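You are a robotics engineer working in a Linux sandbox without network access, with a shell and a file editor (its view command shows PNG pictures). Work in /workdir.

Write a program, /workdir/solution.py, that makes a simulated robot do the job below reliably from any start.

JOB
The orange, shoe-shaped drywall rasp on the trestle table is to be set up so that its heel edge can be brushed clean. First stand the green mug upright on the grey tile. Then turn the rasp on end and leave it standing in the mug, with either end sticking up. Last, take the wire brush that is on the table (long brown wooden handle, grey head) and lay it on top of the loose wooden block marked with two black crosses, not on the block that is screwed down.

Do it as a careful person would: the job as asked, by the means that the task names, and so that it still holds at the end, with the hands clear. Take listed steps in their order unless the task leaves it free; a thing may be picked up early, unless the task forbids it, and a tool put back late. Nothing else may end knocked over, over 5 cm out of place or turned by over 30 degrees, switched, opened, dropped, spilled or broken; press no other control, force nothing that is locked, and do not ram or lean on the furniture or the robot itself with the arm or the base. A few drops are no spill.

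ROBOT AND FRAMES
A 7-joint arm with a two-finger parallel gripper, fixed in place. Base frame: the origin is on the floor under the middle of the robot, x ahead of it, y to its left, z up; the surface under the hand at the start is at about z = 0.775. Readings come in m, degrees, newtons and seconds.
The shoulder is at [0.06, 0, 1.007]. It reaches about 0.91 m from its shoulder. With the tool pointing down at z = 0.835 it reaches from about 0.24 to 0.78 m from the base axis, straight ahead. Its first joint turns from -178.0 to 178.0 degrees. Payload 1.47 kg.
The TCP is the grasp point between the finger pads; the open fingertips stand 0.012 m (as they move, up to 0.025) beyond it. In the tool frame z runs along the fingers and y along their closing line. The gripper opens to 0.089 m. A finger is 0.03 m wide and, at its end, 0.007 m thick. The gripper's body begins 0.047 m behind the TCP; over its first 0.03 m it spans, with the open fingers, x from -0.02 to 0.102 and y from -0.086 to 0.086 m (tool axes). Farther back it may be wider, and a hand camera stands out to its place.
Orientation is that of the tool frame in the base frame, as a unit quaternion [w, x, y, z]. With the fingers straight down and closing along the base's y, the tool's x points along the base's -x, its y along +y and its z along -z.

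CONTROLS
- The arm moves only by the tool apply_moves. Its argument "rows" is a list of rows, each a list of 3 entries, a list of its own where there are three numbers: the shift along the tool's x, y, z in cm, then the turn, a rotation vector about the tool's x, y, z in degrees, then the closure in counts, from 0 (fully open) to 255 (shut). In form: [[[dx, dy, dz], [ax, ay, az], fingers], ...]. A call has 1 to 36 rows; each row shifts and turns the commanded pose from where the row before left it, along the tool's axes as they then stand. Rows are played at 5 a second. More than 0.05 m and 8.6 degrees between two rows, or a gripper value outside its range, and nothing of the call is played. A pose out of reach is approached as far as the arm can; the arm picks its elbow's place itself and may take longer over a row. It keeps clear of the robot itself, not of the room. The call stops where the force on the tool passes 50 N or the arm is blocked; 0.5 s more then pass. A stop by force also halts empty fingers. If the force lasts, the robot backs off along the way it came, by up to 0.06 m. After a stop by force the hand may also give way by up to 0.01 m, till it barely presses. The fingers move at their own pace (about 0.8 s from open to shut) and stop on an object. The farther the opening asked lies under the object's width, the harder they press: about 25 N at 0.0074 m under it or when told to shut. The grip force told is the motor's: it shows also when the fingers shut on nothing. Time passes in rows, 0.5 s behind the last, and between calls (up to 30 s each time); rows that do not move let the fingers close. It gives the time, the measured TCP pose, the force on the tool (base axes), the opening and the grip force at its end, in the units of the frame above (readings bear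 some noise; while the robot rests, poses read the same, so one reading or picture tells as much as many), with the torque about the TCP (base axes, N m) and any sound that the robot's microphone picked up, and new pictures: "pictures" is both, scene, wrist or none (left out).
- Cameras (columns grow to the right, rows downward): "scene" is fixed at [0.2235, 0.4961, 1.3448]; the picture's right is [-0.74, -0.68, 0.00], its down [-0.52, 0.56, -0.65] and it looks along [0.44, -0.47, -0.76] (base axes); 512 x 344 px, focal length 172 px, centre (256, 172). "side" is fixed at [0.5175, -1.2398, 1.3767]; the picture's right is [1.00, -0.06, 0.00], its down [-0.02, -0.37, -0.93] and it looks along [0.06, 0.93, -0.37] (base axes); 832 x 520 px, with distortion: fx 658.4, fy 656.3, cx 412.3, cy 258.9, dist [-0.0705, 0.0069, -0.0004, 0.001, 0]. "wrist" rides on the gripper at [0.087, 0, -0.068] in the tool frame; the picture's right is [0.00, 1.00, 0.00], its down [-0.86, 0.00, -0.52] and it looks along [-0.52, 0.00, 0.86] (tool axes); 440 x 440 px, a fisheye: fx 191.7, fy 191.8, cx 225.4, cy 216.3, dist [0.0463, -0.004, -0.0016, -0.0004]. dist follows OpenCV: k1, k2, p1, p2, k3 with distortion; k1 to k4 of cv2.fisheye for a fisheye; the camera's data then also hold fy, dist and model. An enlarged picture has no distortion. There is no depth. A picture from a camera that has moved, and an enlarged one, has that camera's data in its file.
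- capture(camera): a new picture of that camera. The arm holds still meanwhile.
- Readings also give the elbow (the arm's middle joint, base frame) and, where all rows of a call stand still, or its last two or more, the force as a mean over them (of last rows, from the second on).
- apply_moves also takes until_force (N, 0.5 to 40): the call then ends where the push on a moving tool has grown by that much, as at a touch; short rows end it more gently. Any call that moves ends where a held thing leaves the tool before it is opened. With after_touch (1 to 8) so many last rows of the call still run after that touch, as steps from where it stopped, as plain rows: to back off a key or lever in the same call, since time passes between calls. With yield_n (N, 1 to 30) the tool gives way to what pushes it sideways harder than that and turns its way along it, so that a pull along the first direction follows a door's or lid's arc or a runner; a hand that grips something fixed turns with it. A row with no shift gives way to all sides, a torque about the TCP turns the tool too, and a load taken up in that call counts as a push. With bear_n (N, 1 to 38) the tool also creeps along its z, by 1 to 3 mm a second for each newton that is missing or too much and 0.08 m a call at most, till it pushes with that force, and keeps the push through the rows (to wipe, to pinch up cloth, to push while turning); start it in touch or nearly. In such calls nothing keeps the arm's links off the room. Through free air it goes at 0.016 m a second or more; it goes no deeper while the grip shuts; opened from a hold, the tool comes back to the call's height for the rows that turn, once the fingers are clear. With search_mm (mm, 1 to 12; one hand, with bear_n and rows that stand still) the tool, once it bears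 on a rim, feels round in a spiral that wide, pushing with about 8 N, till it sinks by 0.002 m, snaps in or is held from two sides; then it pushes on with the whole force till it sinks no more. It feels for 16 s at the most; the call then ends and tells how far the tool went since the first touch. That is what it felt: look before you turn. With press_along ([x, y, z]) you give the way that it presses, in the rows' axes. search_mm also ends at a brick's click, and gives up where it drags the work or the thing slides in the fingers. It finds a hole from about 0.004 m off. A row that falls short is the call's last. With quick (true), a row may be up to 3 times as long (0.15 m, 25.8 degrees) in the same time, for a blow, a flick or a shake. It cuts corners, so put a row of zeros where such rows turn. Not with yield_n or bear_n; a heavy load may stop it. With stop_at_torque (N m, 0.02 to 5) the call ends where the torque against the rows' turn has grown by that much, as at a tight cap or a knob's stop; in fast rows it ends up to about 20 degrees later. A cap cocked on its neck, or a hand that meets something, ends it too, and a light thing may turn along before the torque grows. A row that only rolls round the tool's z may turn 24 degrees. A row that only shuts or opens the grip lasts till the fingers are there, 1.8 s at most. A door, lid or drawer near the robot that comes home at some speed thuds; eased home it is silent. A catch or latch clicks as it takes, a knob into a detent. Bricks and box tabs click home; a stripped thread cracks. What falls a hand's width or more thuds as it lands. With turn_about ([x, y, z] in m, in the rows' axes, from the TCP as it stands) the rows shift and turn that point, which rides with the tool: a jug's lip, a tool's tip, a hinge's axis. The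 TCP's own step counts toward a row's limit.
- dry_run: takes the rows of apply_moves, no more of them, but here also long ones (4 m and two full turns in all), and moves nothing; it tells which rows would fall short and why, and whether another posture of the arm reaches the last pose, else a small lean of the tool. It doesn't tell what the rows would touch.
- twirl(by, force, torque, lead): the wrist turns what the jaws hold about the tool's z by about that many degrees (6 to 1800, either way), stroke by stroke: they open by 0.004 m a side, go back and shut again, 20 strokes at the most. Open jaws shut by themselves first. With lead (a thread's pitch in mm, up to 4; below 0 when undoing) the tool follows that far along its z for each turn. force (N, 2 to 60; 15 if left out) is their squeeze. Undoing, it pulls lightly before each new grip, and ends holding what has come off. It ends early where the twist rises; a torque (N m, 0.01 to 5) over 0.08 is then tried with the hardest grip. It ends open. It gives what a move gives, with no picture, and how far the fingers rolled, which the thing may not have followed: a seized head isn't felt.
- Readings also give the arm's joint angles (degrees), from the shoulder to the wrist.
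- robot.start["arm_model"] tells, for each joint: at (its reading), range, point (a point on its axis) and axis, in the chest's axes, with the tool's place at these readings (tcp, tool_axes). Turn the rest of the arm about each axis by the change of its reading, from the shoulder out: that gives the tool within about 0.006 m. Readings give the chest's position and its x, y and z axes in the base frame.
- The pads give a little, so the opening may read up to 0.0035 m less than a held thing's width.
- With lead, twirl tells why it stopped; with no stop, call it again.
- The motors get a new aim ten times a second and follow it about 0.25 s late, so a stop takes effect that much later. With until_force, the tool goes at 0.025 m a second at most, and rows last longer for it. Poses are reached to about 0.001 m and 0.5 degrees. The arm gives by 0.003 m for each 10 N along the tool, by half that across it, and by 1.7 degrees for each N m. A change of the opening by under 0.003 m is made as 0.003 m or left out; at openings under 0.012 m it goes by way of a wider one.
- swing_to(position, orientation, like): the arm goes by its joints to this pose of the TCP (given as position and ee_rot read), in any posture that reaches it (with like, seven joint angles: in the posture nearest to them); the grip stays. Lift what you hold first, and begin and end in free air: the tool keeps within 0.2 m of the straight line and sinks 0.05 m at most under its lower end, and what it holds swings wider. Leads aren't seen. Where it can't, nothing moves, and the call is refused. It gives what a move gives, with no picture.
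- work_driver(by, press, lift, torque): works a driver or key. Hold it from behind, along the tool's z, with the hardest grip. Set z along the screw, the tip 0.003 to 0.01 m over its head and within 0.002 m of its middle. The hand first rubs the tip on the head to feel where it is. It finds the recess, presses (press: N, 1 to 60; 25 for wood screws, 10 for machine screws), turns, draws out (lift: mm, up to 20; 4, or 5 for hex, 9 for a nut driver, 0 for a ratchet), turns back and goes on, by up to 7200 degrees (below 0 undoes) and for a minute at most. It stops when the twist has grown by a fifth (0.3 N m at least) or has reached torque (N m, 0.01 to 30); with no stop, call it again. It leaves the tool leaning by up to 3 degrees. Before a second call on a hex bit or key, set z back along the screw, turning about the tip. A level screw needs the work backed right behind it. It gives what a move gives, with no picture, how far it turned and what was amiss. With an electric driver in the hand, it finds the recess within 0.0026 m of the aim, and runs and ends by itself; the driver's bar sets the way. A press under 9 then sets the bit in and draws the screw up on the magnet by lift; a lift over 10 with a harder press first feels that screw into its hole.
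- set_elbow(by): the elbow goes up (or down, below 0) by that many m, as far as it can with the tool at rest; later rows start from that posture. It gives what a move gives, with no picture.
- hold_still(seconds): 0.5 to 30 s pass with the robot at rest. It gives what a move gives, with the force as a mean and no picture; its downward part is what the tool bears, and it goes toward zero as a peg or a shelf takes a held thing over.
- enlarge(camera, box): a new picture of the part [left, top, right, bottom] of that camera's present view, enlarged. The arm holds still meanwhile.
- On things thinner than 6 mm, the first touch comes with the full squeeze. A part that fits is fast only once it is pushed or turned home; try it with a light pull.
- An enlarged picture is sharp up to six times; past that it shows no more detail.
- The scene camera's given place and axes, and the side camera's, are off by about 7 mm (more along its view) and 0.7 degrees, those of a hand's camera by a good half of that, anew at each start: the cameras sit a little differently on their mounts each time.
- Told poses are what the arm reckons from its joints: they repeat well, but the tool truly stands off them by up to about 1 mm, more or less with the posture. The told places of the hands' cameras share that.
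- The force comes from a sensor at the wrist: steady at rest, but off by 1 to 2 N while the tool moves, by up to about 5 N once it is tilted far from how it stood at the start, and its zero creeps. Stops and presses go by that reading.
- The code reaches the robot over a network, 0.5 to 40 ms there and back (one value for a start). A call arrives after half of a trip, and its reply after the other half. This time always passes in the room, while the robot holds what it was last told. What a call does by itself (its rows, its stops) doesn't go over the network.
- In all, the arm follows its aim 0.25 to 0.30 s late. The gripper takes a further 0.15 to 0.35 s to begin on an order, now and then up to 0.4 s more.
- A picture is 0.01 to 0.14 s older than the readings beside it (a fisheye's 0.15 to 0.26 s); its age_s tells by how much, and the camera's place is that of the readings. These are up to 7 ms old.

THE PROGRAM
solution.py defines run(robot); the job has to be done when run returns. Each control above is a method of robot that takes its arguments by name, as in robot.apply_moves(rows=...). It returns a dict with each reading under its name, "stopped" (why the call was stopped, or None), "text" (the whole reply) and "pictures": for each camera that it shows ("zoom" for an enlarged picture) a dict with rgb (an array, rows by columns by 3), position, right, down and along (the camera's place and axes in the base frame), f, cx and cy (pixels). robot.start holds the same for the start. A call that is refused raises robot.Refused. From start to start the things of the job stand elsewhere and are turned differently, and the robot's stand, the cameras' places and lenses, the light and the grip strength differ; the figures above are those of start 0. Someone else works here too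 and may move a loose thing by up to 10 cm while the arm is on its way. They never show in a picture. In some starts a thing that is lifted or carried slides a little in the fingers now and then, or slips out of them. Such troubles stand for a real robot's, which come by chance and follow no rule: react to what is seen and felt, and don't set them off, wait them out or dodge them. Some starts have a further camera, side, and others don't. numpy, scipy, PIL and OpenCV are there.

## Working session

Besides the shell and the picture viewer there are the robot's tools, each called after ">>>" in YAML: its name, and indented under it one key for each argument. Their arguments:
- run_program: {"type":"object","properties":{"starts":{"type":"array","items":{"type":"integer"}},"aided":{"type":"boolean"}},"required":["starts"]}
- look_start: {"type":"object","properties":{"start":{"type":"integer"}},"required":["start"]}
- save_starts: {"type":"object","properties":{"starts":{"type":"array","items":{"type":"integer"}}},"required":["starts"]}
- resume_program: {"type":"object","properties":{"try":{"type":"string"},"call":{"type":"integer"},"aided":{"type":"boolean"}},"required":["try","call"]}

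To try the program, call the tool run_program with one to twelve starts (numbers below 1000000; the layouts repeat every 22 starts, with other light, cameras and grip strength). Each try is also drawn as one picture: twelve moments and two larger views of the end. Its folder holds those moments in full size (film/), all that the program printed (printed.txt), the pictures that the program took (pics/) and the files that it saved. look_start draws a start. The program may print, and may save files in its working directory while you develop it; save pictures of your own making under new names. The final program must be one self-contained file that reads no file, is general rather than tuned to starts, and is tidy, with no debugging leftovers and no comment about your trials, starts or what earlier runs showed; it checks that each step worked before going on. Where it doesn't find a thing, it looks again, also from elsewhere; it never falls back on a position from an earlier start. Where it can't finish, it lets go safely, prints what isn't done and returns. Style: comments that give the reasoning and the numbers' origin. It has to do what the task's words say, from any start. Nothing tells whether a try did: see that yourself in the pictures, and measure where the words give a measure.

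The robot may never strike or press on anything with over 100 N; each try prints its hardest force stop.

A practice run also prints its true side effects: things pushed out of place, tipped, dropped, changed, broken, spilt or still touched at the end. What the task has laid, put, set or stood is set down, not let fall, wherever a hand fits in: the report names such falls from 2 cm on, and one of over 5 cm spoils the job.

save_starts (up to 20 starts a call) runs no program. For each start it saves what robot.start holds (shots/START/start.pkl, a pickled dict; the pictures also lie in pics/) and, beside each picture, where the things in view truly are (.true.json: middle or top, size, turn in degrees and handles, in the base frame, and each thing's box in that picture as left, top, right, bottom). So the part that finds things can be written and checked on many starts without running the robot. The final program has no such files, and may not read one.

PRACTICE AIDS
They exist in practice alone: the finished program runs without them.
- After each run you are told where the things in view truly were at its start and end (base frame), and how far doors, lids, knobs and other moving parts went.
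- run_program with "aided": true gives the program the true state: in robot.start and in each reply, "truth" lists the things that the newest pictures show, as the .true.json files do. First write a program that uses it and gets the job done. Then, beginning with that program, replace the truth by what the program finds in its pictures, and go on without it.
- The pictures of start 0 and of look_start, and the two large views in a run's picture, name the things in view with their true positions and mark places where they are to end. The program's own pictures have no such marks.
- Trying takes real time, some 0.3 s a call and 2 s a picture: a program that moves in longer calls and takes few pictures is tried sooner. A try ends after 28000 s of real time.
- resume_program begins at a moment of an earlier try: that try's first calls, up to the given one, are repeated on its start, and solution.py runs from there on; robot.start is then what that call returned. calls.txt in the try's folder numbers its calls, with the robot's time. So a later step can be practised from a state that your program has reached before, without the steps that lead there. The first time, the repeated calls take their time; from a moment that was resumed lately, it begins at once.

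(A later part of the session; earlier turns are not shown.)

```bash
cd /workdir; wc -l src/*; grep -E "PRINT|SHORT|STOP|LOWELBOW|orange|spot rasp|choose|touch|straighten" runs/024_start73/notes.txt | cut -c1-220 | head -150
```

```text
   12 src/00_head.py
  148 src/10_geometry.py
  154 src/20_view.py
   49 src/25_outline.py
   62 src/27_calibration.py
  147 src/30_stereo.py
  232 src/40_things.py
   89 src/50_arm.py
  230 src/55_eyes.py
  435 src/60_job.py
 1558 total
[c44 v14] spot rasp F([636.0, 582.0, 775.0] rv[0.0, 0.0, 2.5]) 0.9778 ERR [1.0, 0.0] -0.5 tilt 0
[c52 v18] spot rasp F([636.0, 583.0, 775.0] rv[0.0, 0.0, 2.5]) 0.9556 ERR [1.0, 1.0] -0.5 tilt 0
[c80 v32] choose [0.4069, 0.2198, 0.85, 58.3775, 15.0, 0.0] 0.0231
[c88 v34] choose [0.4167, 0.5461, 0.8583, 53.5665, 14.9211, 0.0636] 0.0255
[c93 v35] STOP t: 138.9 | position: [0.4169, 0.5459, 0.8586] | ee_rot: [-0.061, 0.887, 0.444, 0.114] | wrist_force: [0.2, 0.0, -2.0] | torque: [0.02, -0.01, 0.01] | width: 0.0776 | finger_force: 20.6 | joint angles: [63.
[c93 v35] touch True [0.0002, -0.0002, 0.0003, -0.3326, -0.0734, 0.3362] {'stopped': "stopped in row 7: the force on the tool changed by as much as was asked; the commanded pose now lies on the row's line, as far along a
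[c99 v37] spot rasp F([636.0, 583.0, 775.0] rv[0.0, 0.0, 2.5]) 0.9556 ERR [1.0, 1.0] -0.5 tilt 0
[c99 v37] choose [0.5883, 0.581, 0.8115, 2.4555, 35.0, 0.0] 0.0180
[c103 v38] spot rasp F([637.3, 582.3, 775.0] rv[0.0, 0.0, 2.2]) 0.9778 ERR [2.3, 0.3] -0.8 tilt 0
[c105 v39] spot rasp F([637.6, 582.4, 775.0] rv[0.0, 0.0, 2.4]) 1.0000 ERR [2.6, 0.4] -0.6 tilt 0
[c107 v39] choose [0.4274, 0.5331, 0.9094, -50.0, -54.8331, 0.0] 0.0228
[c109 v39] STOP t: 162.1 | position: [0.5804, 0.5776, 0.8886] | ee_rot: [0.003, 0.966, -0.007, 0.257] | wrist_force: [0.4, 0.0, 0.4] | torque: [0.02, 0.08, -0.03] | width: 0.028 | finger_force: 0.0 | joint angles: [66.3,
[c109 v39] PRINT Trying again: the rasp slipped out of the fingers.
[c114 v41] orange 0.0000
[c116 v42] spot rasp F([636.9, 582.9, 775.0] rv[0.0, 0.0, 2.5]) 0.9778 ERR [0.9, 0.9] -0.5 tilt 0
[c124 v46] spot rasp F([636.9, 583.9, 775.0] rv[0.0, 0.0, 2.5]) propped ERR [0.9, 1.9] -0.5 tilt 0
[c124 v46] choose [0.5892, 0.5818, 0.8115, 2.4555, 35.0, 0.0] 0.0196
[c128 v47] spot rasp F([638.3, 582.9, 775.0] rv[0.0, 0.0, 2.5]) 0.9778 ERR [2.3, 0.9] -0.5 tilt 0
[c130 v48] spot rasp F([638.9, 582.9, 775.0] rv[0.0, 0.0, 2.2]) 0.9804 ERR [2.9, 0.9] -0.8 tilt 0
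[c132 v48] STOP t: 198.1 | position: [0.5905, 0.5809, 0.8465] | ee_rot: [-0.008, 0.954, 0.018, 0.299] | wrist_force: [0.2, -0.3, 0.0] | mean force: [0.41, -0.13, 0.08] | torque: [0.05, 0.02, -0.01] | width: 0.0276 | fing
[c132 v48] PRINT Trying again: the rasp slipped out of the fingers.
[c137 v50] orange 0.0000
[c139 v51] spot rasp F([635.2, 582.7, 775.0] rv[0.0, 0.0, 2.0]) 0.9778 ERR [0.2, 0.7] 0.0 tilt 0
[c147 v55] spot rasp F([636.2, 583.0, 775.0] rv[0.0, 0.0, 2.2]) propped ERR [1.2, 1.0] 0.2 tilt 0
[c147 v55] choose [0.5853, 0.5811, 0.8115, 2.1827, 30.0, 0.0] 0.0182
[c151 v56] spot rasp F([637.2, 582.7, 775.0] rv[0.0, 0.0, 1.9]) 0.9778 ERR [2.2, 0.7] -0.1 tilt 0
[c153 v57] spot rasp F([637.6, 583.0, 775.0] rv[0.0, 0.0, 1.6]) 1.0000 ERR [2.6, 1.0] -0.4 tilt 0
[c155 v57] choose [0.428, 0.5324, 0.913, -50.0, -60.0888, 0.0] 0.0228
[c157 v57] STOP t: 237.0 | position: [0.5319, 0.5505, 0.9164] | ee_rot: [0.007, 0.992, -0.076, 0.103] | wrist_force: [0.0, -0.2, -0.5] | torque: [0.05, -0.01, 0.0] | width: 0.0276 | finger_force: 0.1 | joint angles: [65.
[c157 v57] PRINT Trying again: the rasp slipped out of the fingers.
[c162 v59] orange 0.0000
[c164 v60] spot rasp F([571.6, 565.9, 775.0] rv[0.0, 0.0, 177.6]) 0.9333 ERR [0.6, 0.9] -0.4 tilt 0
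[c172 v64] spot rasp F([572.6, 566.6, 775.0] rv[0.0, 0.0, 177.9]) propped ERR [1.6, 1.6] -0.1 tilt 0
[c172 v64] choose [0.5683, 0.5668, 0.8124, -2.1102, 25.0, 0.0] 0.0188
[c176 v65] spot rasp F([571.9, 565.9, 775.0] rv[0.0, 0.0, 177.9]) 0.9333 ERR [0.9, 0.9] -0.1 tilt 0
[c178 v66] spot rasp F([573.2, 565.9, 775.0] rv[0.0, 0.0, 177.9]) 0.9771 ERR [2.2, 0.9] -0.1 tilt 0
[c180 v66] choose [0.5105, 0.4032, 0.8132, 58.4253, 25.1871, 0.0] 0.0289
[c184 v66] STOP t: 281.3 | position: [0.5107, 0.4043, 0.8139] | ee_rot: [-0.106, 0.853, 0.474, 0.192] | wrist_force: [-0.1, -0.3, -0.2] | torque: [0.11, -0.02, 0.01] | width: 0.0396 | finger_force: 21.2 | joint angles: [
[c184 v66] touch True [0.0002, 0.0011, 0.0007, -0.3199, 0.1457, -0.0676] {'stopped': "stopped in row 6: the force on the tool changed by as much as was asked; the commanded pose now lies on the row's line, as far along a
[c189 v67] spot rasp F([494.9, 418.1, 797.5] rv[83.7, 47.8, 45.4]) 0.9571 ERR [-18.1, 12.1] 0.5 tilt 0
[c197 v71] spot rasp F([513.9, 407.1, 775.0] rv[0.0, 0.0, 58.9]) propped ERR [0.9, 1.1] -0.1 tilt 0
[c197 v71] choose [0.4876, 0.3634, 0.8115, 58.9328, 30.0, 0.0] 0.0256
[c201 v72] spot rasp F([513.6, 407.8, 775.0] rv[0.0, 0.0, 59.2]) 1.0000 ERR [0.6, 1.8] 0.2 tilt 0
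[c203 v73] spot rasp F([514.0, 408.1, 775.0] rv[0.0, 0.0, 59.2]) 0.9111 ERR [1.0, 2.1] 0.2 tilt 0
[c205 v73] choose [0.4005, 0.5557, 0.9132, 150.0, -59.837, 0.0] 0.0218
[c210 v74] STOP t: 329.4 | position: [0.3999, 0.5563, 0.9112] | ee_rot: [0.473, 0.226, 0.842, -0.128] | wrist_force: [0.1, 0.4, 0.5] | torque: [0.02, 0.01, -0.05] | width: 0.0388 | finger_force: 20.8 | joint angles: [90.
[c210 v74] touch True [-0.0005, 0.001, -0.0026, -0.1056, -0.0346, 0.1006] {'stopped': "stopped in row 8: the force on the tool changed by as much as was asked; the commanded pose now lies on the row's line, as far along 
[c217 v76] orange 0.0417
[c241 v88] straighten [0.5251, 0.0488, 0.9976, 5.589, 14.1673, 0.3456] [57.6, -17.6, -47.8, 128.0, -17.6, 50.8, 13.6]
[c247 v90] choose [0.3989, 0.0585, 0.8061, 8.6353, 46.0, 0.0] 0.0483
[c255 v92] choose [0.8839, -0.028, 0.8443, 19.7387, 45.6988, 0.0] 0.0289
[c260 v93] STOP t: 426.2 | position: [0.884, -0.0284, 0.8463] | ee_rot: [-0.064, 0.908, 0.159, 0.383] | wrist_force: [0.0, 0.2, 0.3] | torque: [0.03, -0.02, -0.06] | width: 0.022 | finger_force: 21.2 | joint angles: [143
[c260 v93] touch True [0.0001, -0.0004, 0.002, -0.0084, -0.0136, -0.319] {'stopped': "stopped in row 6: the force on the tool changed by as much as was asked; the commanded pose now lies on the row's line, as far along a
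[c262 v93] straighten [0.8613, -0.036, 0.9013, 19.7304, 45.6852, -0.319] [136.4, -73.9, -111.6, 69.5, -67.4, 30.8, 0.4]
[c271 v96] orange 0.0312
[c273 v97] spot rasp F([419.3, 537.8, 829.9] rv[152.5, 80.5, -18.7]) 0.3111 ERR [14.3, -13.2] 88.7 tilt 102
[c275 v98] spot rasp F([434.3, 521.7, 829.9] rv[169.9, 43.1, -20.9]) 0.2817 ERR [29.3, -29.3] 61.5 tilt 102
[c277 v99] spot rasp F([403.0, 595.8, 829.9] rv[97.2, 137.2, -11.9]) 0.2259 ERR [-2.0, 44.8] -37.6 tilt 102
[c319 v113] spot rasp F([627.5, -164.3, 820.9] rv[118.6, 121.0, -14.6]) 0.8571 ERR [222.5, -715.3] -55.9 tilt 102
[c327 v117] spot rasp F([627.9, -220.3, 820.9] rv[119.8, 119.9, -14.7]) propped ERR [222.9, -771.3] -57.0 tilt 102
[c327 v117] choose [0.6279, -0.2537, 0.813, 90.0362, 20.0, 0.0] -1.0042
[c331 v118] spot rasp F([627.6, -217.0, 820.9] rv[116.8, 122.5, -14.3]) 0.5364 ERR [222.6, -768.0] -54.2 tilt 102
[c331 v118] spot rasp F([627.7, -217.0, 820.9] rv[116.8, 122.5, -14.3]) 0.5430 outline ERR [222.7, -768.0] -54.2 tilt 102
[c331 v118] PRINT Trying again: the rasp is no longer where it was.
[c334 v119] spot rasp F([724.5, -161.3, 820.9] rv[-129.2, 110.7, 15.9]) 0.6184 ERR [319.5, -712.3] -48.2 tilt 102
[c334 v119] spot rasp F([628.2, -223.0, 820.9] rv[118.6, 121.0, -14.6]) 0.5529 outline ERR [223.2, -774.0] -55.9 tilt 102
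[c342 v123] spot rasp F([627.9, -174.2, 820.9] rv[-120.6, 119.2, 14.8]) propped ERR [222.9, -725.2] -56.3 tilt 102
[c342 v123] choose [0.6281, -0.1992, 0.8111, -89.3457, 30.0, 0.0] -1.0074
[c345 v123] SHORT [0.0016, -0.0042, 0.0076, -0.461, -0.0989, 1.0381] {'stopped': None, 't': 566.4, 'wrist_force': [3.2, -5.0, 9.3], 'torque': [0.31, -0.25, -0.28], 'width': 0.0704, 'finger_force': 3.7, 'joint angles': [2
[c346 v124] spot rasp F([628.5, -225.2, 820.9] rv[117.7, 121.8, -14.4]) 0.5115 ERR [223.5, -776.2] -55.1 tilt 102
[c346 v124] spot rasp F([628.5, -180.1, 820.9] rv[-117.5, 121.9, 14.4]) 0.4327 outline ERR [223.5, -731.1] -59.1 tilt 102
[c346 v124] PRINT Trying again: the rasp is no longer where it was.
[c349 v125] spot rasp F([628.5, -219.2, 820.9] rv[118.9, 120.7, -14.6]) 0.5581 ERR [223.5, -770.2] -56.1 tilt 102
[c349 v125] spot rasp F([627.6, -172.2, 820.9] rv[-119.9, 119.8, 14.7]) 0.5116 outline ERR [222.6, -723.2] -56.9 tilt 102
[c351 v126] spot rasp F([627.9, -164.8, 820.9] rv[-123.2, 116.7, 15.1]) 0.7714 ERR [222.9, -715.8] -53.9 tilt 102
[c359 v130] spot rasp F([627.2, -220.2, 820.9] rv[119.8, 119.9, -14.7]) propped ERR [222.2, -771.2] -57.0 tilt 102
[c359 v130] choose [0.6272, -0.2144, 0.8112, -89.9638, 35.0, 0.0] -1.0000
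[c362 v130] STOP t: 596.3 | position: [0.6292, -0.2208, 0.8833] | ee_rot: [-0.204, -0.667, 0.682, -0.22] | wrist_force: [-1.7, 1.5, 3.4] | mean force: [12.51, -10.24, 30.63] | torque: [0.12, 0.02, 0.06] | width: 0.0588 |
[c362 v130] PRINT Trying again: the arm stopped on its way: stopped in row 21: the force on the tool passed its limit at 50 N (the readings are from after the stop); the commanded pose is now the measured one.
[c362 v130] straighten [0.6292, -0.2208, 0.8833, -90.771, 34.8858, 1.6012] [33.4, 40.9, -54.5, 102.2, -2.6, 42.8, 82.2]
[c367 v131] spot rasp F([725.4, -162.1, 820.9] rv[-129.0, 111.0, 15.8]) 0.6184 ERR [320.4, -713.1] -48.4 tilt 102
[c367 v131] spot rasp F([629.2, -223.2, 820.9] rv[118.9, 120.7, -14.6]) 0.5882 outline ERR [224.2, -774.2] -56.1 tilt 102
[c375 v135] spot rasp F([628.5, -174.6, 820.9] rv[-120.9, 118.9, 14.8]) propped ERR [223.5, -725.6] -56.1 tilt 102
[c375 v135] choose [0.6289, -0.2004, 0.8109, -89.0728, 25.0, 0.0] -1.0089
[c378 v135] SHORT [0.0028, -0.0032, 0.0089, -0.411, -0.1654, 1.2139] {'stopped': None, 't': 626.8, 'wrist_force': [2.2, -4.3, 9.3], 'torque': [0.25, -0.17, -0.17], 'width': 0.06, 'finger_force': 2.5, 'joint angles': [-3.
[c379 v136] spot rasp F([576.1, -144.2, 820.9] rv[-124.3, 115.7, 15.3]) 0.6190 ERR [171.1, -695.2] -52.9 tilt 102
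[c379 v136] spot rasp F([629.9, -178.9, 820.9] rv[-117.2, 122.1, 14.4]) 0.4352 outline ERR [224.9, -729.9] -59.3 tilt 102
[c379 v136] PRINT Trying again: the rasp is no longer where it was.
[c380 v136] SHORT [-0.0004, 0.0028, -0.0065, 0.3094, -0.9491, -0.576] {'stopped': None, 't': 631.4, 'wrist_force': [0.5, -0.2, -0.2], 'torque': [0.05, 0.08, 0.01], 'width': 0.054, 'finger_force': 0.1, 'joint angles': [-1
[c382 v137] spot rasp F([629.5, -219.6, 820.9] rv[118.0, 121.5, -14.5]) 0.5814 ERR [224.5, -770.6] -55.3 tilt 102
[c382 v137] spot rasp F([628.5, -173.0, 820.9] rv[-120.0, 119.7, 14.7]) 0.5116 outline ERR [223.5, -724.0] -56.9 tilt 102
[c384 v138] spot rasp F([628.5, -165.6, 820.9] rv[-123.5, 116.4, 15.2]) 0.7857 ERR [223.5, -716.6] -53.6 tilt 102
[c392 v142] spot rasp F([629.2, -172.0, 820.9] rv[-120.9, 118.9, 14.8]) propped ERR [224.2, -723.0] -56.1 tilt 102
[c392 v142] choose [0.6296, -0.1994, 0.8099, -89.0728, 15.0, 0.0] -0.9994
[c395 v142] SHORT [0.0031, -0.0027, 0.0081, -0.2037, 0.2125, 1.1302] {'stopped': None, 't': 655.5, 'wrist_force': [3.8, -2.8, 7.9], 'torque': [0.14, -0.09, -0.11], 'width': 0.0604, 'finger_force': 3.4, 'joint angles': [-
[c396 v143] spot rasp F([629.5, -189.3, 820.9] rv[-117.2, 122.1, 14.4]) 0.4697 ERR [224.5, -740.3] -59.3 tilt 102
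[c396 v143] spot rasp F([629.2, -176.3, 820.9] rv[-118.1, 121.3, 14.5]) 0.4320 outline ERR [224.2, -727.3] -58.5 tilt 102
[c396 v143] PRINT Trying again: the rasp is no longer where it was.
[c399 v144] spot rasp F([725.9, -170.0, 820.9] rv[-130.2, 109.7, 16.0]) 0.5263 ERR [320.9, -721.0] -47.3 tilt 102
[c399 v144] spot rasp F([628.5, -173.0, 820.9] rv[-119.7, 120.0, 14.7]) 0.5116 outline ERR [223.5, -724.0] -57.2 tilt 102
[c401 v145] spot rasp F([628.2, -165.0, 820.9] rv[-123.5, 116.4, 15.2]) 0.7681 ERR [223.2, -716.0] -53.6 tilt 102
[c409 v149] spot rasp F([629.2, -168.0, 820.9] rv[-120.0, 119.7, 14.7]) propped ERR [224.2, -719.0] -56.9 tilt 102
[c409 v149] choose [0.6292, -0.1465, 0.8111, -89.8913, 40.0, 0.0] -1.0096
[c412 v149] SHORT [0.0144, -0.0073, 0.0309, -0.8157, 0.3047, 4.6638] {'stopped': None, 't': 684.8, 'wrist_force': [15.1, -11.4, 34.6], 'torque': [0.17, -0.96, -0.24], 'width': 0.0728, 'finger_force': 13.7, 'joint angles'
[c412 v149] straighten [0.6436, -0.1538, 0.902, -90.707, 40.3047, 4.6638] [2.5, 26.9, -5.8, 99.3, -46.0, 57.9, 116.6]
[c413 v149] SHORT [-0.0002, 0.0054, -0.025, 1.0234, -4.189, -0.7221] {'stopped': None, 't': 689.8, 'wrist_force': [0.7, -0.1, -0.3], 'torque': [0.04, 0.09, 0.01], 'width': 0.064, 'finger_force': 0.0, 'joint angles': [-16
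[c415 v149] SHORT [0.0142, -0.0069, 0.0315, -0.6567, 0.4637, 4.6066] {'stopped': None, 't': 696.0, 'wrist_force': [14.9, -10.8, 34.9], 'torque': [0.17, -0.93, -0.27], 'width': 0.0724, 'finger_force': 14.0, 'joint angles'
[c415 v149] PRINT Trying again: the arm stopped on its way: out of reach.
[c416 v149] SHORT [-0.0059, 0.0048, -0.0222, 0.7388, -4.7078, -0.3458] {'stopped': None, 't': 701.0, 'wrist_force': [0.5, -0.2, 0.1], 'torque': [0.04, 0.1, 0.02], 'width': 0.064, 'finger_force': 0.0, 'joint angles': [-25
[c416 v149] straighten [0.5286, -0.1379, 0.9758, -14.2068, 9.2922, -0.3458] [-25.6, -3.3, 9.0, 121.8, 0.6, 52.2, -2.7]
[c421 v150] spot rasp F([726.9, -182.0, 820.9] rv[-128.4, 111.6, 15.8]) 0.5135 ERR [321.9, -733.0] -49.0 tilt 102
[c421 v150] spot rasp F([628.5, -172.0, 820.9] rv[-120.0, 119.7, 14.7]) 0.5060 outline ERR [223.5, -723.0] -56.9 tilt 102
[c423 v151] spot rasp F([628.2, -157.0, 820.9] rv[-123.5, 116.4, 15.2]) 0.7857 ERR [223.2, -708.0] -53.6 tilt 102
[c431 v155] spot rasp F([628.9, -220.3, 820.9] rv[119.8, 119.9, -14.7]) propped ERR [223.9, -771.3] -57.0 tilt 102
[c431 v155] choose [0.6289, -0.2403, 0.8113, 90.0362, 30.0, 0.0] -1.0012
[c435 v156] spot rasp F([627.9, -217.3, 820.9] rv[117.1, 122.3, -14.4]) 0.5103 ERR [222.9, -768.3] -54.5 tilt 102
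[c435 v156] spot rasp F([627.9, -217.3, 820.9] rv[117.1, 122.3, -14.4]) 0.5103 outline ERR [222.9, -768.3] -54.5 tilt 102
[c435 v156] PRINT Trying again: the rasp is no longer where it was.
[c438 v157] spot rasp F([725.2, -158.6, 820.9] rv[-129.0, 111.0, 15.8]) 0.6184 ERR [320.2, -709.6] -48.4 tilt 102
[c438 v157] spot rasp F([628.9, -220.0, 820.9] rv[118.9, 120.7, -14.6]) 0.5357 outline ERR [223.9, -771.0] -56.1 tilt 102
[c440 v158] spot rasp F([627.9, -145.3, 820.9] rv[123.4, 116.6, -15.1]) 0.7111 ERR [222.9, -696.3] -60.2 tilt 102
[c448 v162] spot rasp F([628.2, -215.6, 820.9] rv[120.4, 119.3, -14.8]) propped ERR [223.2, -766.6] -57.5 tilt 102
[c448 v162] choose [0.6281, -0.2214, 0.8112, 89.4906, 35.0, 0.0] -0.9998
[c452 v163] spot rasp F([627.9, -213.3, 820.9] rv[118.0, 121.5, -14.5]) 0.5108 ERR [222.9, -764.3] -55.3 tilt 102
[c452 v163] spot rasp F([627.9, -213.0, 820.9] rv[118.0, 121.5, -14.5]) 0.5108 outline ERR [222.9, -764.0] -55.3 tilt 102
[c452 v163] PRINT Trying again: the rasp is no longer where it was.
[c455 v164] spot rasp F([725.9, -159.3, 820.9] rv[-128.4, 111.6, 15.8]) 0.6184 ERR [320.9, -710.3] -49.0 tilt 102
[c455 v164] spot rasp F([628.2, -219.3, 820.9] rv[119.5, 120.1, -14.7]) 0.5882 outline ERR [223.2, -770.3] -56.7 tilt 102
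[c463 v168] spot rasp F([628.2, -170.2, 820.9] rv[-120.0, 119.7, 14.7]) propped ERR [223.2, -721.2] -56.9 tilt 102
[c463 v168] choose [0.6283, -0.2066, 0.8109, 90.1087, 40.0, 0.0] -1.0093
[c466 v168] SHORT [0.0071, 0.0091, 0.0122, 1.4811, -0.2353, -2.0404] {'stopped': None, 't': 792.0, 'wrist_force': [4.7, 9.7, 16.4], 'torque': [-0.41, -0.3, 0.4], 'width': 0.0608, 'finger_force': 4.0, 'joint angles': [-35
[c466 v168] straighten [0.6354, -0.1975, 0.8831, 91.5897, 39.7647, -2.0404] [-35.8, 49.9, 7.1, 62.2, 28.5, 89.8, -128.3]
[c467 v168] SHORT [0.0003, -0.0082, -0.0097, -1.1245, -2.1281, -0.2456] {'stopped': None, 't': 798.2, 'wrist_force': [0.3, 0.0, -0.3], 'torque': [0.02, 0.05, 0.0], 'width': 0.054, 'finger_force': 0.0, 'joint angles': [-1
[c469 v168] STOP t: 805.9 | position: [0.6346, -0.2024, 0.8837] | ee_rot: [-0.228, 0.657, 0.675, 0.246] | wrist_force: [-0.6, -3.5, 1.1] | mean force: [12.54, 10.11, 31.18] | torque: [-0.04, 0.05, 0.01] | width: 0.0592 |
[c469 v168] PRINT Trying again: the arm stopped on its way: stopped in row 28: the force on the tool passed its limit at 50 N (the readings are from after the stop); the commanded pose is now the measured one.
[c472 v169] spot rasp F([627.4, -160.8, 820.9] rv[120.3, 119.4, -14.8]) 0.5476 ERR [222.4, -711.8] -57.4 tilt 102
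[c472 v169] spot rasp F([628.2, -169.2, 820.9] rv[-119.1, 120.5, 14.6]) 0.5119 outline ERR [223.2, -720.2] -57.7 tilt 102
[c474 v170] spot rasp F([628.2, -162.2, 820.9] rv[-122.6, 117.3, 15.1]) 0.8000 ERR [223.2, -713.2] -54.4 tilt 102
[c482 v174] spot rasp F([627.2, -217.2, 820.9] rv[120.4, 119.3, -14.8]) propped ERR [222.2, -768.2] -57.5 tilt 102
[c482 v174] choose [0.6269, -0.2498, 0.8124, 89.4906, 15.0, 0.0] -1.0022
[c486 v175] spot rasp F([621.2, -157.3, 820.9] rv[123.9, 116.0, -15.2]) 0.5233 ERR [216.2, -708.3] -60.8 tilt 102
[c486 v175] spot rasp F([626.6, -212.6, 820.9] rv[117.1, 122.3, -14.4]) 0.5484 outline ERR [221.6, -763.6] -54.5 tilt 102
[c486 v175] PRINT Trying again: the rasp is no longer where it was.
[c486 v175] PRINT Not done: stand the rasp in the mug.
```

```bash
cd /workdir; cat src/60_job.py
```

```text
# ----------------------------------------------------------------- handling

TIGHT = 1.0     # taken off the merit of a pose at which a touch is to be feared


def pose_of(frame, near):
    """The pose of a tool frame, with the heading on the same turn as a nearby pose's."""
    heading, roll, pitch = Rotation.from_matrix(frame.R * [1, -1, -1]).as_euler("ZXY", degrees=True)
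    return np.array([*frame.p, near[3] + wrap(heading - near[3]), -pitch, roll])


def poses_for(frames, held):
    """The poses of the tool that bring a held thing into each of the frames."""
    tools = [frame * held.inverse() for frame in frames]
    return np.array([pose_of(tool, [0, 0, 0, bearing(tool.p)]) for tool in tools])


def off_radial(poses):
    return np.abs(poses[:, 3] - bearing(poses))


def ease(poses, room, opening, load=None):
    """The merit of each pose: the room that it leaves to the neighbours and to the
    edge of reach (also 6 cm higher up). More than 15 mm and 30 mm counts no further."""
    fingers, rest = hand_points(opening)
    gap = np.minimum(room(placed(fingers, poses)).min(1), room(placed(rest, poses)).min(1) - 0.006)
    if load is not None:
        gap = np.minimum(gap, room(placed(load, poses)).min(1) - 0.003)
    reach = np.minimum(spare_reach(poses), spare_reach(shifted(poses, 0.06 * UP)))
    merits = np.minimum(gap, 0.015) + 0.3 * np.minimum(reach, 0.03) - TIGHT * (gap < 0.001)
    return np.where(reach > 0.003, merits, -np.inf)


def rolls_at(place):
    """A thing that lies crosswise is within reach up to 0.77 m; if the hand
    leans outwards over it, by 12 or 24 degrees, up to 0.82 or 0.87 m."""
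    return (0,) if radius(place) < 0.75 else (0, 12, -12, 24, -24)


def grasp_across(thing, frame, along, way, lean, roll, lift):
    """The pose that has the pads on a lying thing at a place along it, heading up (way 1) or down
    (-1) its length, with their lowest corner a lift over its underside; and the width there."""
    level = Frame.level(*frame.p, frame.yaw)
    cloud = level.inverse()(frame(thing.cloud))
    part = cloud[np.abs(cloud[:, 0] - along) < 0.016]
    low, high = part.min(0), part.max(0)
    place, width = level([along, (low[1] + high[1]) / 2, low[2] + lift]), high[1] - low[1]
    pose = make_pose(place, frame.yaw + 90 - 90 * way, lean, roll, PAD)
    pose[2] += place[2] - tool_frame(pose)(box([-0.015], width, [fingertip(width)]))[:, 2].min()
    return pose, width


class Hold:
    """A thing in the fingers: its frame in the tool's, the opening on it, and the pose that took it."""

    def __init__(self, thing, frame, width, taken_at):
        self.thing, self.frame, self.width, self.taken_at = thing, frame, width, taken_at
        self.centre()

    def points(self):
        return self.frame(self.thing.cloud)

    def centre(self):
        """Closing squares a thing to the pads, unless it is round, and centres it between them."""
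        if self.thing is MUG:
            self.frame.p[1] = 0
            return
        across = self.frame.R[:, np.abs(self.frame.R[1]).argmax()]
        square = Rotation.align_vectors([[0, np.sign(across[1]), 0]], [across])[0]
        self.frame = Frame([0, 0, 0], square.as_matrix()) * self.frame
        points = self.points()
        gripped = points[np.abs((points - PAD) @ self.frame.R[:, 0]) < 0.016, 1]
        self.frame.p[1] -= (gripped.min() + gripped.max()) / 2

    def refit(self, view):
        """Follows the rasp as it sags about the pads or slides along, to about 2 mm at its tip.
        For the other things a few millimetres don't matter."""
        if self.thing is RASP:
            frame, across = view.tool * self.frame, view.tool.R[:, 1]
            freedom = np.array([0.15 * np.r_[np.cross(across, frame.p - view.tool(PAD)), across],
                                np.r_[0.015 * frame.R[:, 0], 0, 0, 0], np.r_[0.002 * across, 0, 0, 0]])
            frame, support = fit_outline(RASP.parts_seen(frame, view.camera.p), frame, [view], freedom, 5)
            note("refit", support, np.round(((view.tool.inverse() * frame)([np.sign(self.frame.R[0,0])*0.07,0,0.015])-self.frame([np.sign(self.frame.R[0,0])*0.07,0,0.015]))@self.frame.R*1000,1))
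            if support > 0.7:
                self.frame = view.tool.inverse() * frame


class Handler(Bench):
    """Picks things up and sets them down."""

    def __init__(self, robot):
        super().__init__(robot)
        self.balked = []        # poses on the way down to which the hand touched something

    def choose(self, poses, merits, hover, least=-3 * TIGHT):
        """The index of the best pose that the arm can get to from above."""
        self.straighten()
        for pose in self.balked:
            gaps = np.abs(poses - pose)
            merits = merits - TIGHT * ((gaps[:, :3].sum(1) < 0.015) & (gaps[:, 3:].sum(1) < 12))
        for _ in range(20):
            best = merits.argmax()
            if merits[best] < least:
                break
            note("choose", poses[best], merits[best])
            if self.arm.can_follow(self.route(shifted(poses[best], hover * UP)) + [poses[best]]):
                return best
            merits = np.where(np.abs(poses[:, 3:] - poses[best, 3:]).sum(1) < 1, -np.inf, merits)
        raise NoRoom("no pose with room for the hand is within reach")

    def rise(self, height):
        self.arm.move(shifted(self.arm.pose, height * UP), step=0.015)

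    def pick(self, thing, grasp, width, opening):
        """Takes a thing, looking again 6 cm above it and once more before the fingers close."""
        self.arm.set_opening(opening)
        self.travel(shifted(grasp, 0.06 * UP))
        before = self.places[thing]
        frame = self.spot(thing, self.look(), before.p, 0.05)
        if not frame or thing.apart(before, frame) > 0.02:
            raise Setback(f"the {thing.name} is no longer where it was")
        grasp = pose_of(Frame.level(*frame.p, thing.turn(before, frame)) * Frame(-before.p) * tool_frame(grasp), grasp)
        try:
            if not self.arm.move(shifted(grasp, 0.06 * UP), grasp, step=0.005, until_force=3):
                self.balked.append(grasp)
                raise Setback(f"a finger touched something beside the {thing.name}")
            close_by = self.spot(thing, self.look(), frame.p, 0.03)
            if not close_by or thing.apart(frame, close_by) > 0.015:
                raise Setback(f"the {thing.name} is not between the fingers")
            held = self.arm.tool.inverse() * frame
            self.arm.set_opening(width - 0.014)     # well over 7.4 mm under the width: the full 25 N
            note("grip", width, self.arm.reply)
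            if abs(self.arm.opening - width) > 0.007:
                self.balked.append(grasp)
                raise Setback(f"the fingers closed to {self.arm.opening:.3f} m on the {thing.name}")
        except Setback:
            self.arm.set_opening(opening)
            self.rise(0.06)
            raise
        self.load = Hold(thing, held, self.arm.opening, grasp)
        del self.places[thing]
        self.rise(0.035)
        self.check_load()
        if self.arm.opening < self.load.width - 0.0025:     # a firm hold keeps within 1 mm
            self.rests[thing] = thing.rests
            raise Setback(f"the {thing.name} hangs by a corner")

    def deliver(self, target, plan, hover, opening):
        """Brings the load over the pose that a plan gives for the target, sees that
        the target is still there and how the load now sits, and sets it down."""
        vouched = False
        for _ in range(5):
            aimed_at, held = self.places[target], self.load.frame
            pose = plan(aimed_at)
            self.travel(shifted(pose, hover * UP))
            frame = self.spot(target, self.look(), aimed_at.p)
            if target.apart(aimed_at, frame) < 0.012 if frame else vouched:
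                if self.set_down(pose_of(tool_frame(pose) * held * self.load.frame.inverse(), pose), opening):
                    return
                self.balked.append(pose)
            else:
                # It has moved, or it is out of sight from here: a look from above tells which.
                vouched = target.apart(aimed_at, self.study(target)) < 0.012
        raise Setback(f"the {self.load.thing.name} could not be set down at the {target.name}")

    def set_down(self, pose, opening):
        """Lowers the load till it bears. If that is at about the height of
        the pose, lets go; if not, rises again and returns False."""
        over = np.r_[pose[:2], self.arm.pose[2], pose[3:]]
        touched = not (self.arm.move(over, shifted(pose, 0.008 * UP), step=0.005, until_force=3)
                       and self.arm.move(shifted(pose, -0.020 * UP), step=0.002, until_force=3))
        self.check_load()
        note("touch", touched, self.arm.pose - pose, self.arm.reply)
        if touched and self.arm.pose[2] - pose[2] < 0.02:
            self.release(opening)
            return True
        note("PRINT no bearing")
        self.arm.move(over, step=0.015)
        return False

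    def release(self, opening):
        thing, frame = self.load.thing, self.arm.tool * self.load.frame
        self.places[thing] = thing.lying(frame, self.base_under(thing, frame.p))
        self.leads[thing], self.load = [frame.p], None
        self.dropped.discard(thing)
        self.arm.set_opening(min(opening, OPEN))
        self.arm.move(shifted(self.arm.pose, 0.06 * unit(UP - self.arm.tool.R[:, 2])), step=0.015)

    def put_back(self):
        """Sets a load down where it was taken."""
        if self.load:
            self.travel(shifted(self.load.taken_at, 0.04 * UP))
            self.arm.move(shifted(self.load.taken_at, -0.010 * UP), step=0.003, until_force=3)
            self.check_load()
            self.release(self.load.width + 0.014)

    def let_go(self):
        """Puts a load back or, if the arm can't get there, lowers it where it is."""
        try:
            self.put_back()
        except Setback:
            if self.load:
                self.arm.move(shifted(self.arm.pose, (TABLE - self.arm.pose[2]) * UP), step=0.005, until_force=3)
                self.release(self.load.width + 0.014)


# ---------------------------------------------------------------------- job

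class Job(Handler):
    """The three steps, each with the test of whether it is done."""

    def known(self, thing):
        return self.places.get(thing) or self.study(thing)

    def inset(self, thing, support, point=(0, 0, 0)):
        """How far within the edges of a support a point of a thing was last seen.
        What has fallen there doesn't count: it may lie askew, and is set down afresh."""
        if thing in self.dropped or thing not in self.places or support not in self.places:
            return -np.inf
        local = self.places[support].inverse()(self.places[thing](point))
        return np.min(support.solids[0].max(0)[:2] - np.abs(local[:2]))

    # -- the mug

    def mug_stands(self):
        return self.inset(MUG, TILE) > MUG_RADIUS

    def stand_mug(self):
        self.known(RASP)
        tile = self.known(TILE)
        mug = self.study(MUG)
        if self.mug_stands():
            return
        self.scout(MUG, TILE)
        # Across the top 35 mm of the body, clear of the handle. A lean of 15 degrees keeps the camera
        # over the rim and reaches 0.83 m; one of 35 reaches 0.90 m and just clears the rim behind.
        lean = np.interp(radius([mug.p, tile.p]).max(), (0.79, 0.87), (15, 35))
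        grasps = np.array([make_pose(mug.p + (MUG_HEIGHT - 0.020) * UP, bearing(mug.p) + turn, lean)
                           for turn in range(-80, 81, 10)])
        room = Room(self.relief, self.solids(MUG) + [mug(MUG.solids[1])], mug.p)
        merits = ease(grasps, room, OPEN) - 3e-5 * off_radial(grasps)
        self.pick(MUG, grasps[self.choose(grasps, merits, 0.06)], 2 * MUG_RADIUS, OPEN)
        self.deliver(TILE, self.plan_mug, 0.04, OPEN)
        self.find(MUG)

    def plan_mug(self, tile):
        """On the tile's middle; a little aside, with the handle away, where the rasp lies close."""
        away = tile.p - self.known(RASP).p
        spot = tile.p + TILE_HEIGHT * UP + unit(away) * np.clip(0.22 - radius(away), 0, 0.015)
        stands = [Frame.level(*spot, yaw) for yaw in range(0, 360, 10)]
        poses = poses_for(stands, self.load.frame)
        merits = ease(poses, Room(self.relief, self.solids(TILE), spot), OPEN, self.load.points())
        merits += 0.002 * np.array([stand.R[:, 0] @ unit(away) for stand in stands]) - 5e-5 * off_radial(poses)
        return poses[self.choose(poses, merits, 0.04)]

    # -- the rasp

    def rasp_stands(self):
        return STOOD_RASP in self.places

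    def stand_rasp(self):
        if RASP in self.dropped and self.inspect_mug():
            return
        self.study(RASP)
        self.scout(RASP, MUG)
        try:
            # 53 mm of the rasp stay above the rim: the pads, 30 mm wide, have to fit on these.
            self.pick_rasp((0.046, 0.042, 0.051), (0,), -TIGHT / 2)
        except NoRoom:
            self.shift_rasp()
            return
        self.deliver(MUG, self.plan_rasp, MUG_HEIGHT - MUG_FLOOR + 0.025, 0.07)
        del self.places[RASP]
        if not self.inspect_mug():
            raise Setback("the rasp does not show in the mug")

    def pick_rasp(self, setbacks, rolls, least):
        """Takes the rasp at one of these distances behind its middle, the first being the best.
        The pads stay 4 mm above the sole: it is wider than the hump, and they would swivel on its edge."""
        rasp = self.places[RASP]
        options = lattice((1, -1), setbacks, range(15, 50, 5), rolls, (0.012, 0.022))
        grasps, widths = map(np.array, zip(*[grasp_across(RASP, rasp, -way * back, way, lean, roll, 0.008)
                                             for way, back, lean, roll, _ in options]))
        _, back, lean, roll, spare = options.T
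        slack = spare + 0.02 * np.sin(np.radians(np.abs(roll)))     # aslant, its 20 mm flanks add to its width
        room, merits = Room(self.relief, self.solids(RASP), rasp.p), 0.1 * spare
        for more in set(slack):
            merits[slack == more] += ease(grasps[slack == more], room, widths.max() + more)
        merits -= 1e-4 * np.abs(lean - 32) + 5e-4 * np.abs(roll)
        merits -= 0.1 * np.abs(back - setbacks[0]) + 2e-5 * off_radial(grasps)
        best = self.choose(grasps, merits, 0.06, least)
        self.pick(RASP, grasps[best], widths[best], widths[best] + slack[best])

    def shift_rasp(self):
        """Where the fingers can't get at an end, moves the rasp to the nearest open stretch of table."""
        rasp = self.places[RASP]
        self.pick_rasp((0, -0.03, -0.015, 0.015, 0.03), rolls_at(rasp.p), -3 * TIGHT)
        shifts = lattice(*[np.arange(-0.16, 0.161, 0.02)] * 2, (-20, 20, 160, 200))
        spots = rasp.p[:2] + shifts[:, :2]
        beds = [RASP.lying(Frame.level(*spot, 0, bearing(spot) + turn - rasp.yaw) * Frame([0, 0, 0], rasp.R), TABLE)
                for spot, turn in zip(spots, shifts[:, 2])]
        poses = poses_for(beds, self.load.frame)
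        # The berth leaves room for the open fingers beside both ends.
        berth = lattice(np.linspace(-0.08, 0.08, 17), np.linspace(-0.04, 0.04, 9), [0])
        berths = np.array([Frame.level(*bed.p[:2], TABLE, bed.yaw)(berth) for bed in beds])
        free = self.relief.known[self.relief.grid.index(berths)].all(1) & (self.relief.past_edge(berths).max(1) < -0.02)
        poses, berths, shifts = (array[free & (off_radial(poses) < 90)] for array in (poses, berths, shifts))
        if not len(poses):
            raise NoRoom("no open stretch of table for the rasp")
        room = Room(self.relief, self.solids(), rasp.p)
        merits = ease(poses, room, 0.07, self.load.points()) - 0.03 * radius(shifts)
        merits += room(berths).min(1).clip(max=0.01)
        pose = poses[self.choose(poses, merits, 0.03)]
        self.travel(shifted(pose, 0.03 * UP))
        if not self.set_down(pose, 0.065):
            self.balked.append(pose)
            raise Setback("the rasp did not come to bear on the table")
        self.rests[RASP] = RASP.rests

    def plan_rasp(self, mug):
        """On end on the mug's floor, with the end that is away from the fingers down. The hand
        then lies nearly level; it comes from the side, where reach is least of a strain."""
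        down = np.sign(self.load.frame.R[0, 0])
        on_end = Frame([0, 0, 0], [[0, 0, down], [0, 1, 0], [-down, 0, 0]]) * Frame([-down * RASP.size, 0, -0.019])
        stands = [Frame.level(*mug.p + MUG_FLOOR * UP, yaw) * on_end for yaw in range(0, 360, 10)]
        poses = poses_for(stands, self.load.frame)
        room = Room(self.relief, self.solids(MUG) + [mug(MUG.solids[1])], mug.p)
        merits = ease(poses, room, 0.07) - 1e-4 * np.abs(off_radial(poses) - 100)
        merits[spare_reach(shifted(poses, 0.11 * UP)) < 0.01] = -np.inf
        merits -= 2e-5 * np.abs(poses[:, 3] - self.arm.pose[3])
        return poses[self.choose(poses, merits, 0.11)]

    def inspect_mug(self):
        """Whether the rasp is in the mug. It is twice as long as the bore is wide, so there
        it can only stand; its orange then fills a tenth of the mouth or more."""
        self.places[STOOD_RASP] = self.known(MUG)       # the hand keeps clear of it meanwhile
        self.places[STOOD_RASP] = mug = self.find(MUG)
        view = self.look_from(mug.p, 0.34)
        self.spot(TILE, view, mug.p)
        mouth = mug(np.vstack([disc(r, MUG_HEIGHT) for r in (0.008, 0.016, 0.024, 0.032)]))
        note("orange", share(view, mouth, is_orange))
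        if share(view, mouth, is_orange) < 0.04:
            del self.places[STOOD_RASP]
            self.rests[RASP] = RASP.rests
        return self.rasp_stands()

    # -- the brush

    def brush_lies(self):
        return self.inset(BRUSH, BLOCK, (BRUSH_BALANCE, 0, 0)) > 0.008

    def lay_brush(self):
        block = self.study(BLOCK)
        brush = self.study(BRUSH)
        if self.brush_lies():
            return
        self.scout(BRUSH, BLOCK)
        # Near the balance point, with the pads' corner 3 mm over the table: the handle is only 12 mm thick.
        options = lattice((1, -1), np.arange(-0.045, 0.02, 0.015), (25, 32, 39, 46), rolls_at(brush.p))
        grasps, widths = map(np.array, zip(*[
            grasp_across(BRUSH, brush, BRUSH_BALANCE + way * along, way, lean, roll, 0.003)
            for way, along, lean, roll in options]))
        merits = ease(grasps, Room(self.relief, self.solids(BRUSH), brush.p), 0.046)
        merits -= 5e-5 * off_radial(grasps) + np.abs(options[:, 1:]) @ [0.1, 1e-4, 1e-3]
        # The grip has to suit the laying too, at the edge of reach.
        room, beds = Room(self.relief, self.solids(BLOCK), block.p), self.brush_beds(block, brush)
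        for n in np.flatnonzero(merits > -np.inf):
            held = Hold(BRUSH, tool_frame(grasps[n]).inverse() * brush, widths[n], grasps[n]).frame
            merits[n] += self.brush_layings(*beds, held, room)[1].max()
        best = self.choose(grasps, merits, 0.06)
        self.pick(BRUSH, grasps[best], widths[best], 0.046)
        self.deliver(BLOCK, self.plan_brush, 0.05, 0.042)
        self.find(BRUSH)

    def brush_beds(self, block, brush):
        """Frames for the brush on the block, the same side up as it is, and their merits: its middle
        and its balance point well inside the top, its ends short of the wall behind the table."""
        rest = BRUSH.lying(Frame([0, 0, 0], Frame.level(0, 0, 0, -brush.yaw).R @ brush.R), 0)
        options = lattice(np.linspace(-0.048, 0.048, 9), (-0.02, 0, 0.02), range(0, 360, 10))
        beds = [Frame.level(x, y, BLOCK_HEIGHT, yaw) * rest for x, y, yaw in options]
        points = np.array([bed(np.outer([0, BRUSH_BALANCE, -BRUSH.size, BRUSH.size], [1, 0, 0])) for bed in beds])
        insets = np.min([BLOCK_LENGTH / 2, BLOCK_WIDTH / 2] - np.abs(points[:, :2, :2]), axis=(1, 2))
        merits = 0.3 * insets - 0.1 * radius(points[:, 0]) - self.relief.past_edge(block(points[:, 2:])).max(1).clip(0)
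        return [block * bed for bed, inset in zip(beds, insets) if inset > 0.018], merits[insets > 0.018]

    def brush_layings(self, beds, merits, held, room):
        poses = poses_for(beds, held)
        near = (spare_reach(poses) > 0) & (off_radial(poses) < 100)
        merits = np.where(near, merits, -np.inf)
        if near.any():
            merits[near] += ease(poses[near], room, 0.042, held(BRUSH.cloud))
        return poses, merits

    def plan_brush(self, block):
        beds = self.brush_beds(block, tool_frame(self.load.taken_at) * self.load.frame)
        poses, merits = self.brush_layings(*beds, self.load.frame, Room(self.relief, self.solids(BLOCK), block.p))
        return poses[self.choose(poses, merits, 0.05)]

    # -- the whole

    def left_to_do(self):
        steps = [(self.mug_stands, self.stand_mug, "stand the mug on the tile"),
                 (self.rasp_stands, self.stand_rasp, "stand the rasp in the mug"),
                 (self.brush_lies, self.lay_brush, "lay the brush on the marked block")]
        return [(step, words) for done, step, words in steps if not done()]

    def work(self):
        """Does the first step that isn't done, again and again; the last look is at the finished job."""
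        for _ in range(18):
            try:
                self.put_back()
                if not self.leads:
                    self.survey()
                if self.left_to_do():
                    self.left_to_do()[0][0]()
                    continue
                self.inspect_mug()
                if not self.left_to_do():
                    return
            except Setback as setback:
                print(f"Trying again: {setback}.")


def run(robot):
    job = Job(robot)
    try:
        job.work()
    except (Failure, robot.Refused) as reason:
        print(f"Giving up: {reason}.")
    finally:
        job.let_go()
    for _, words in job.left_to_do():
        print(f"Not done: {words}.")
```

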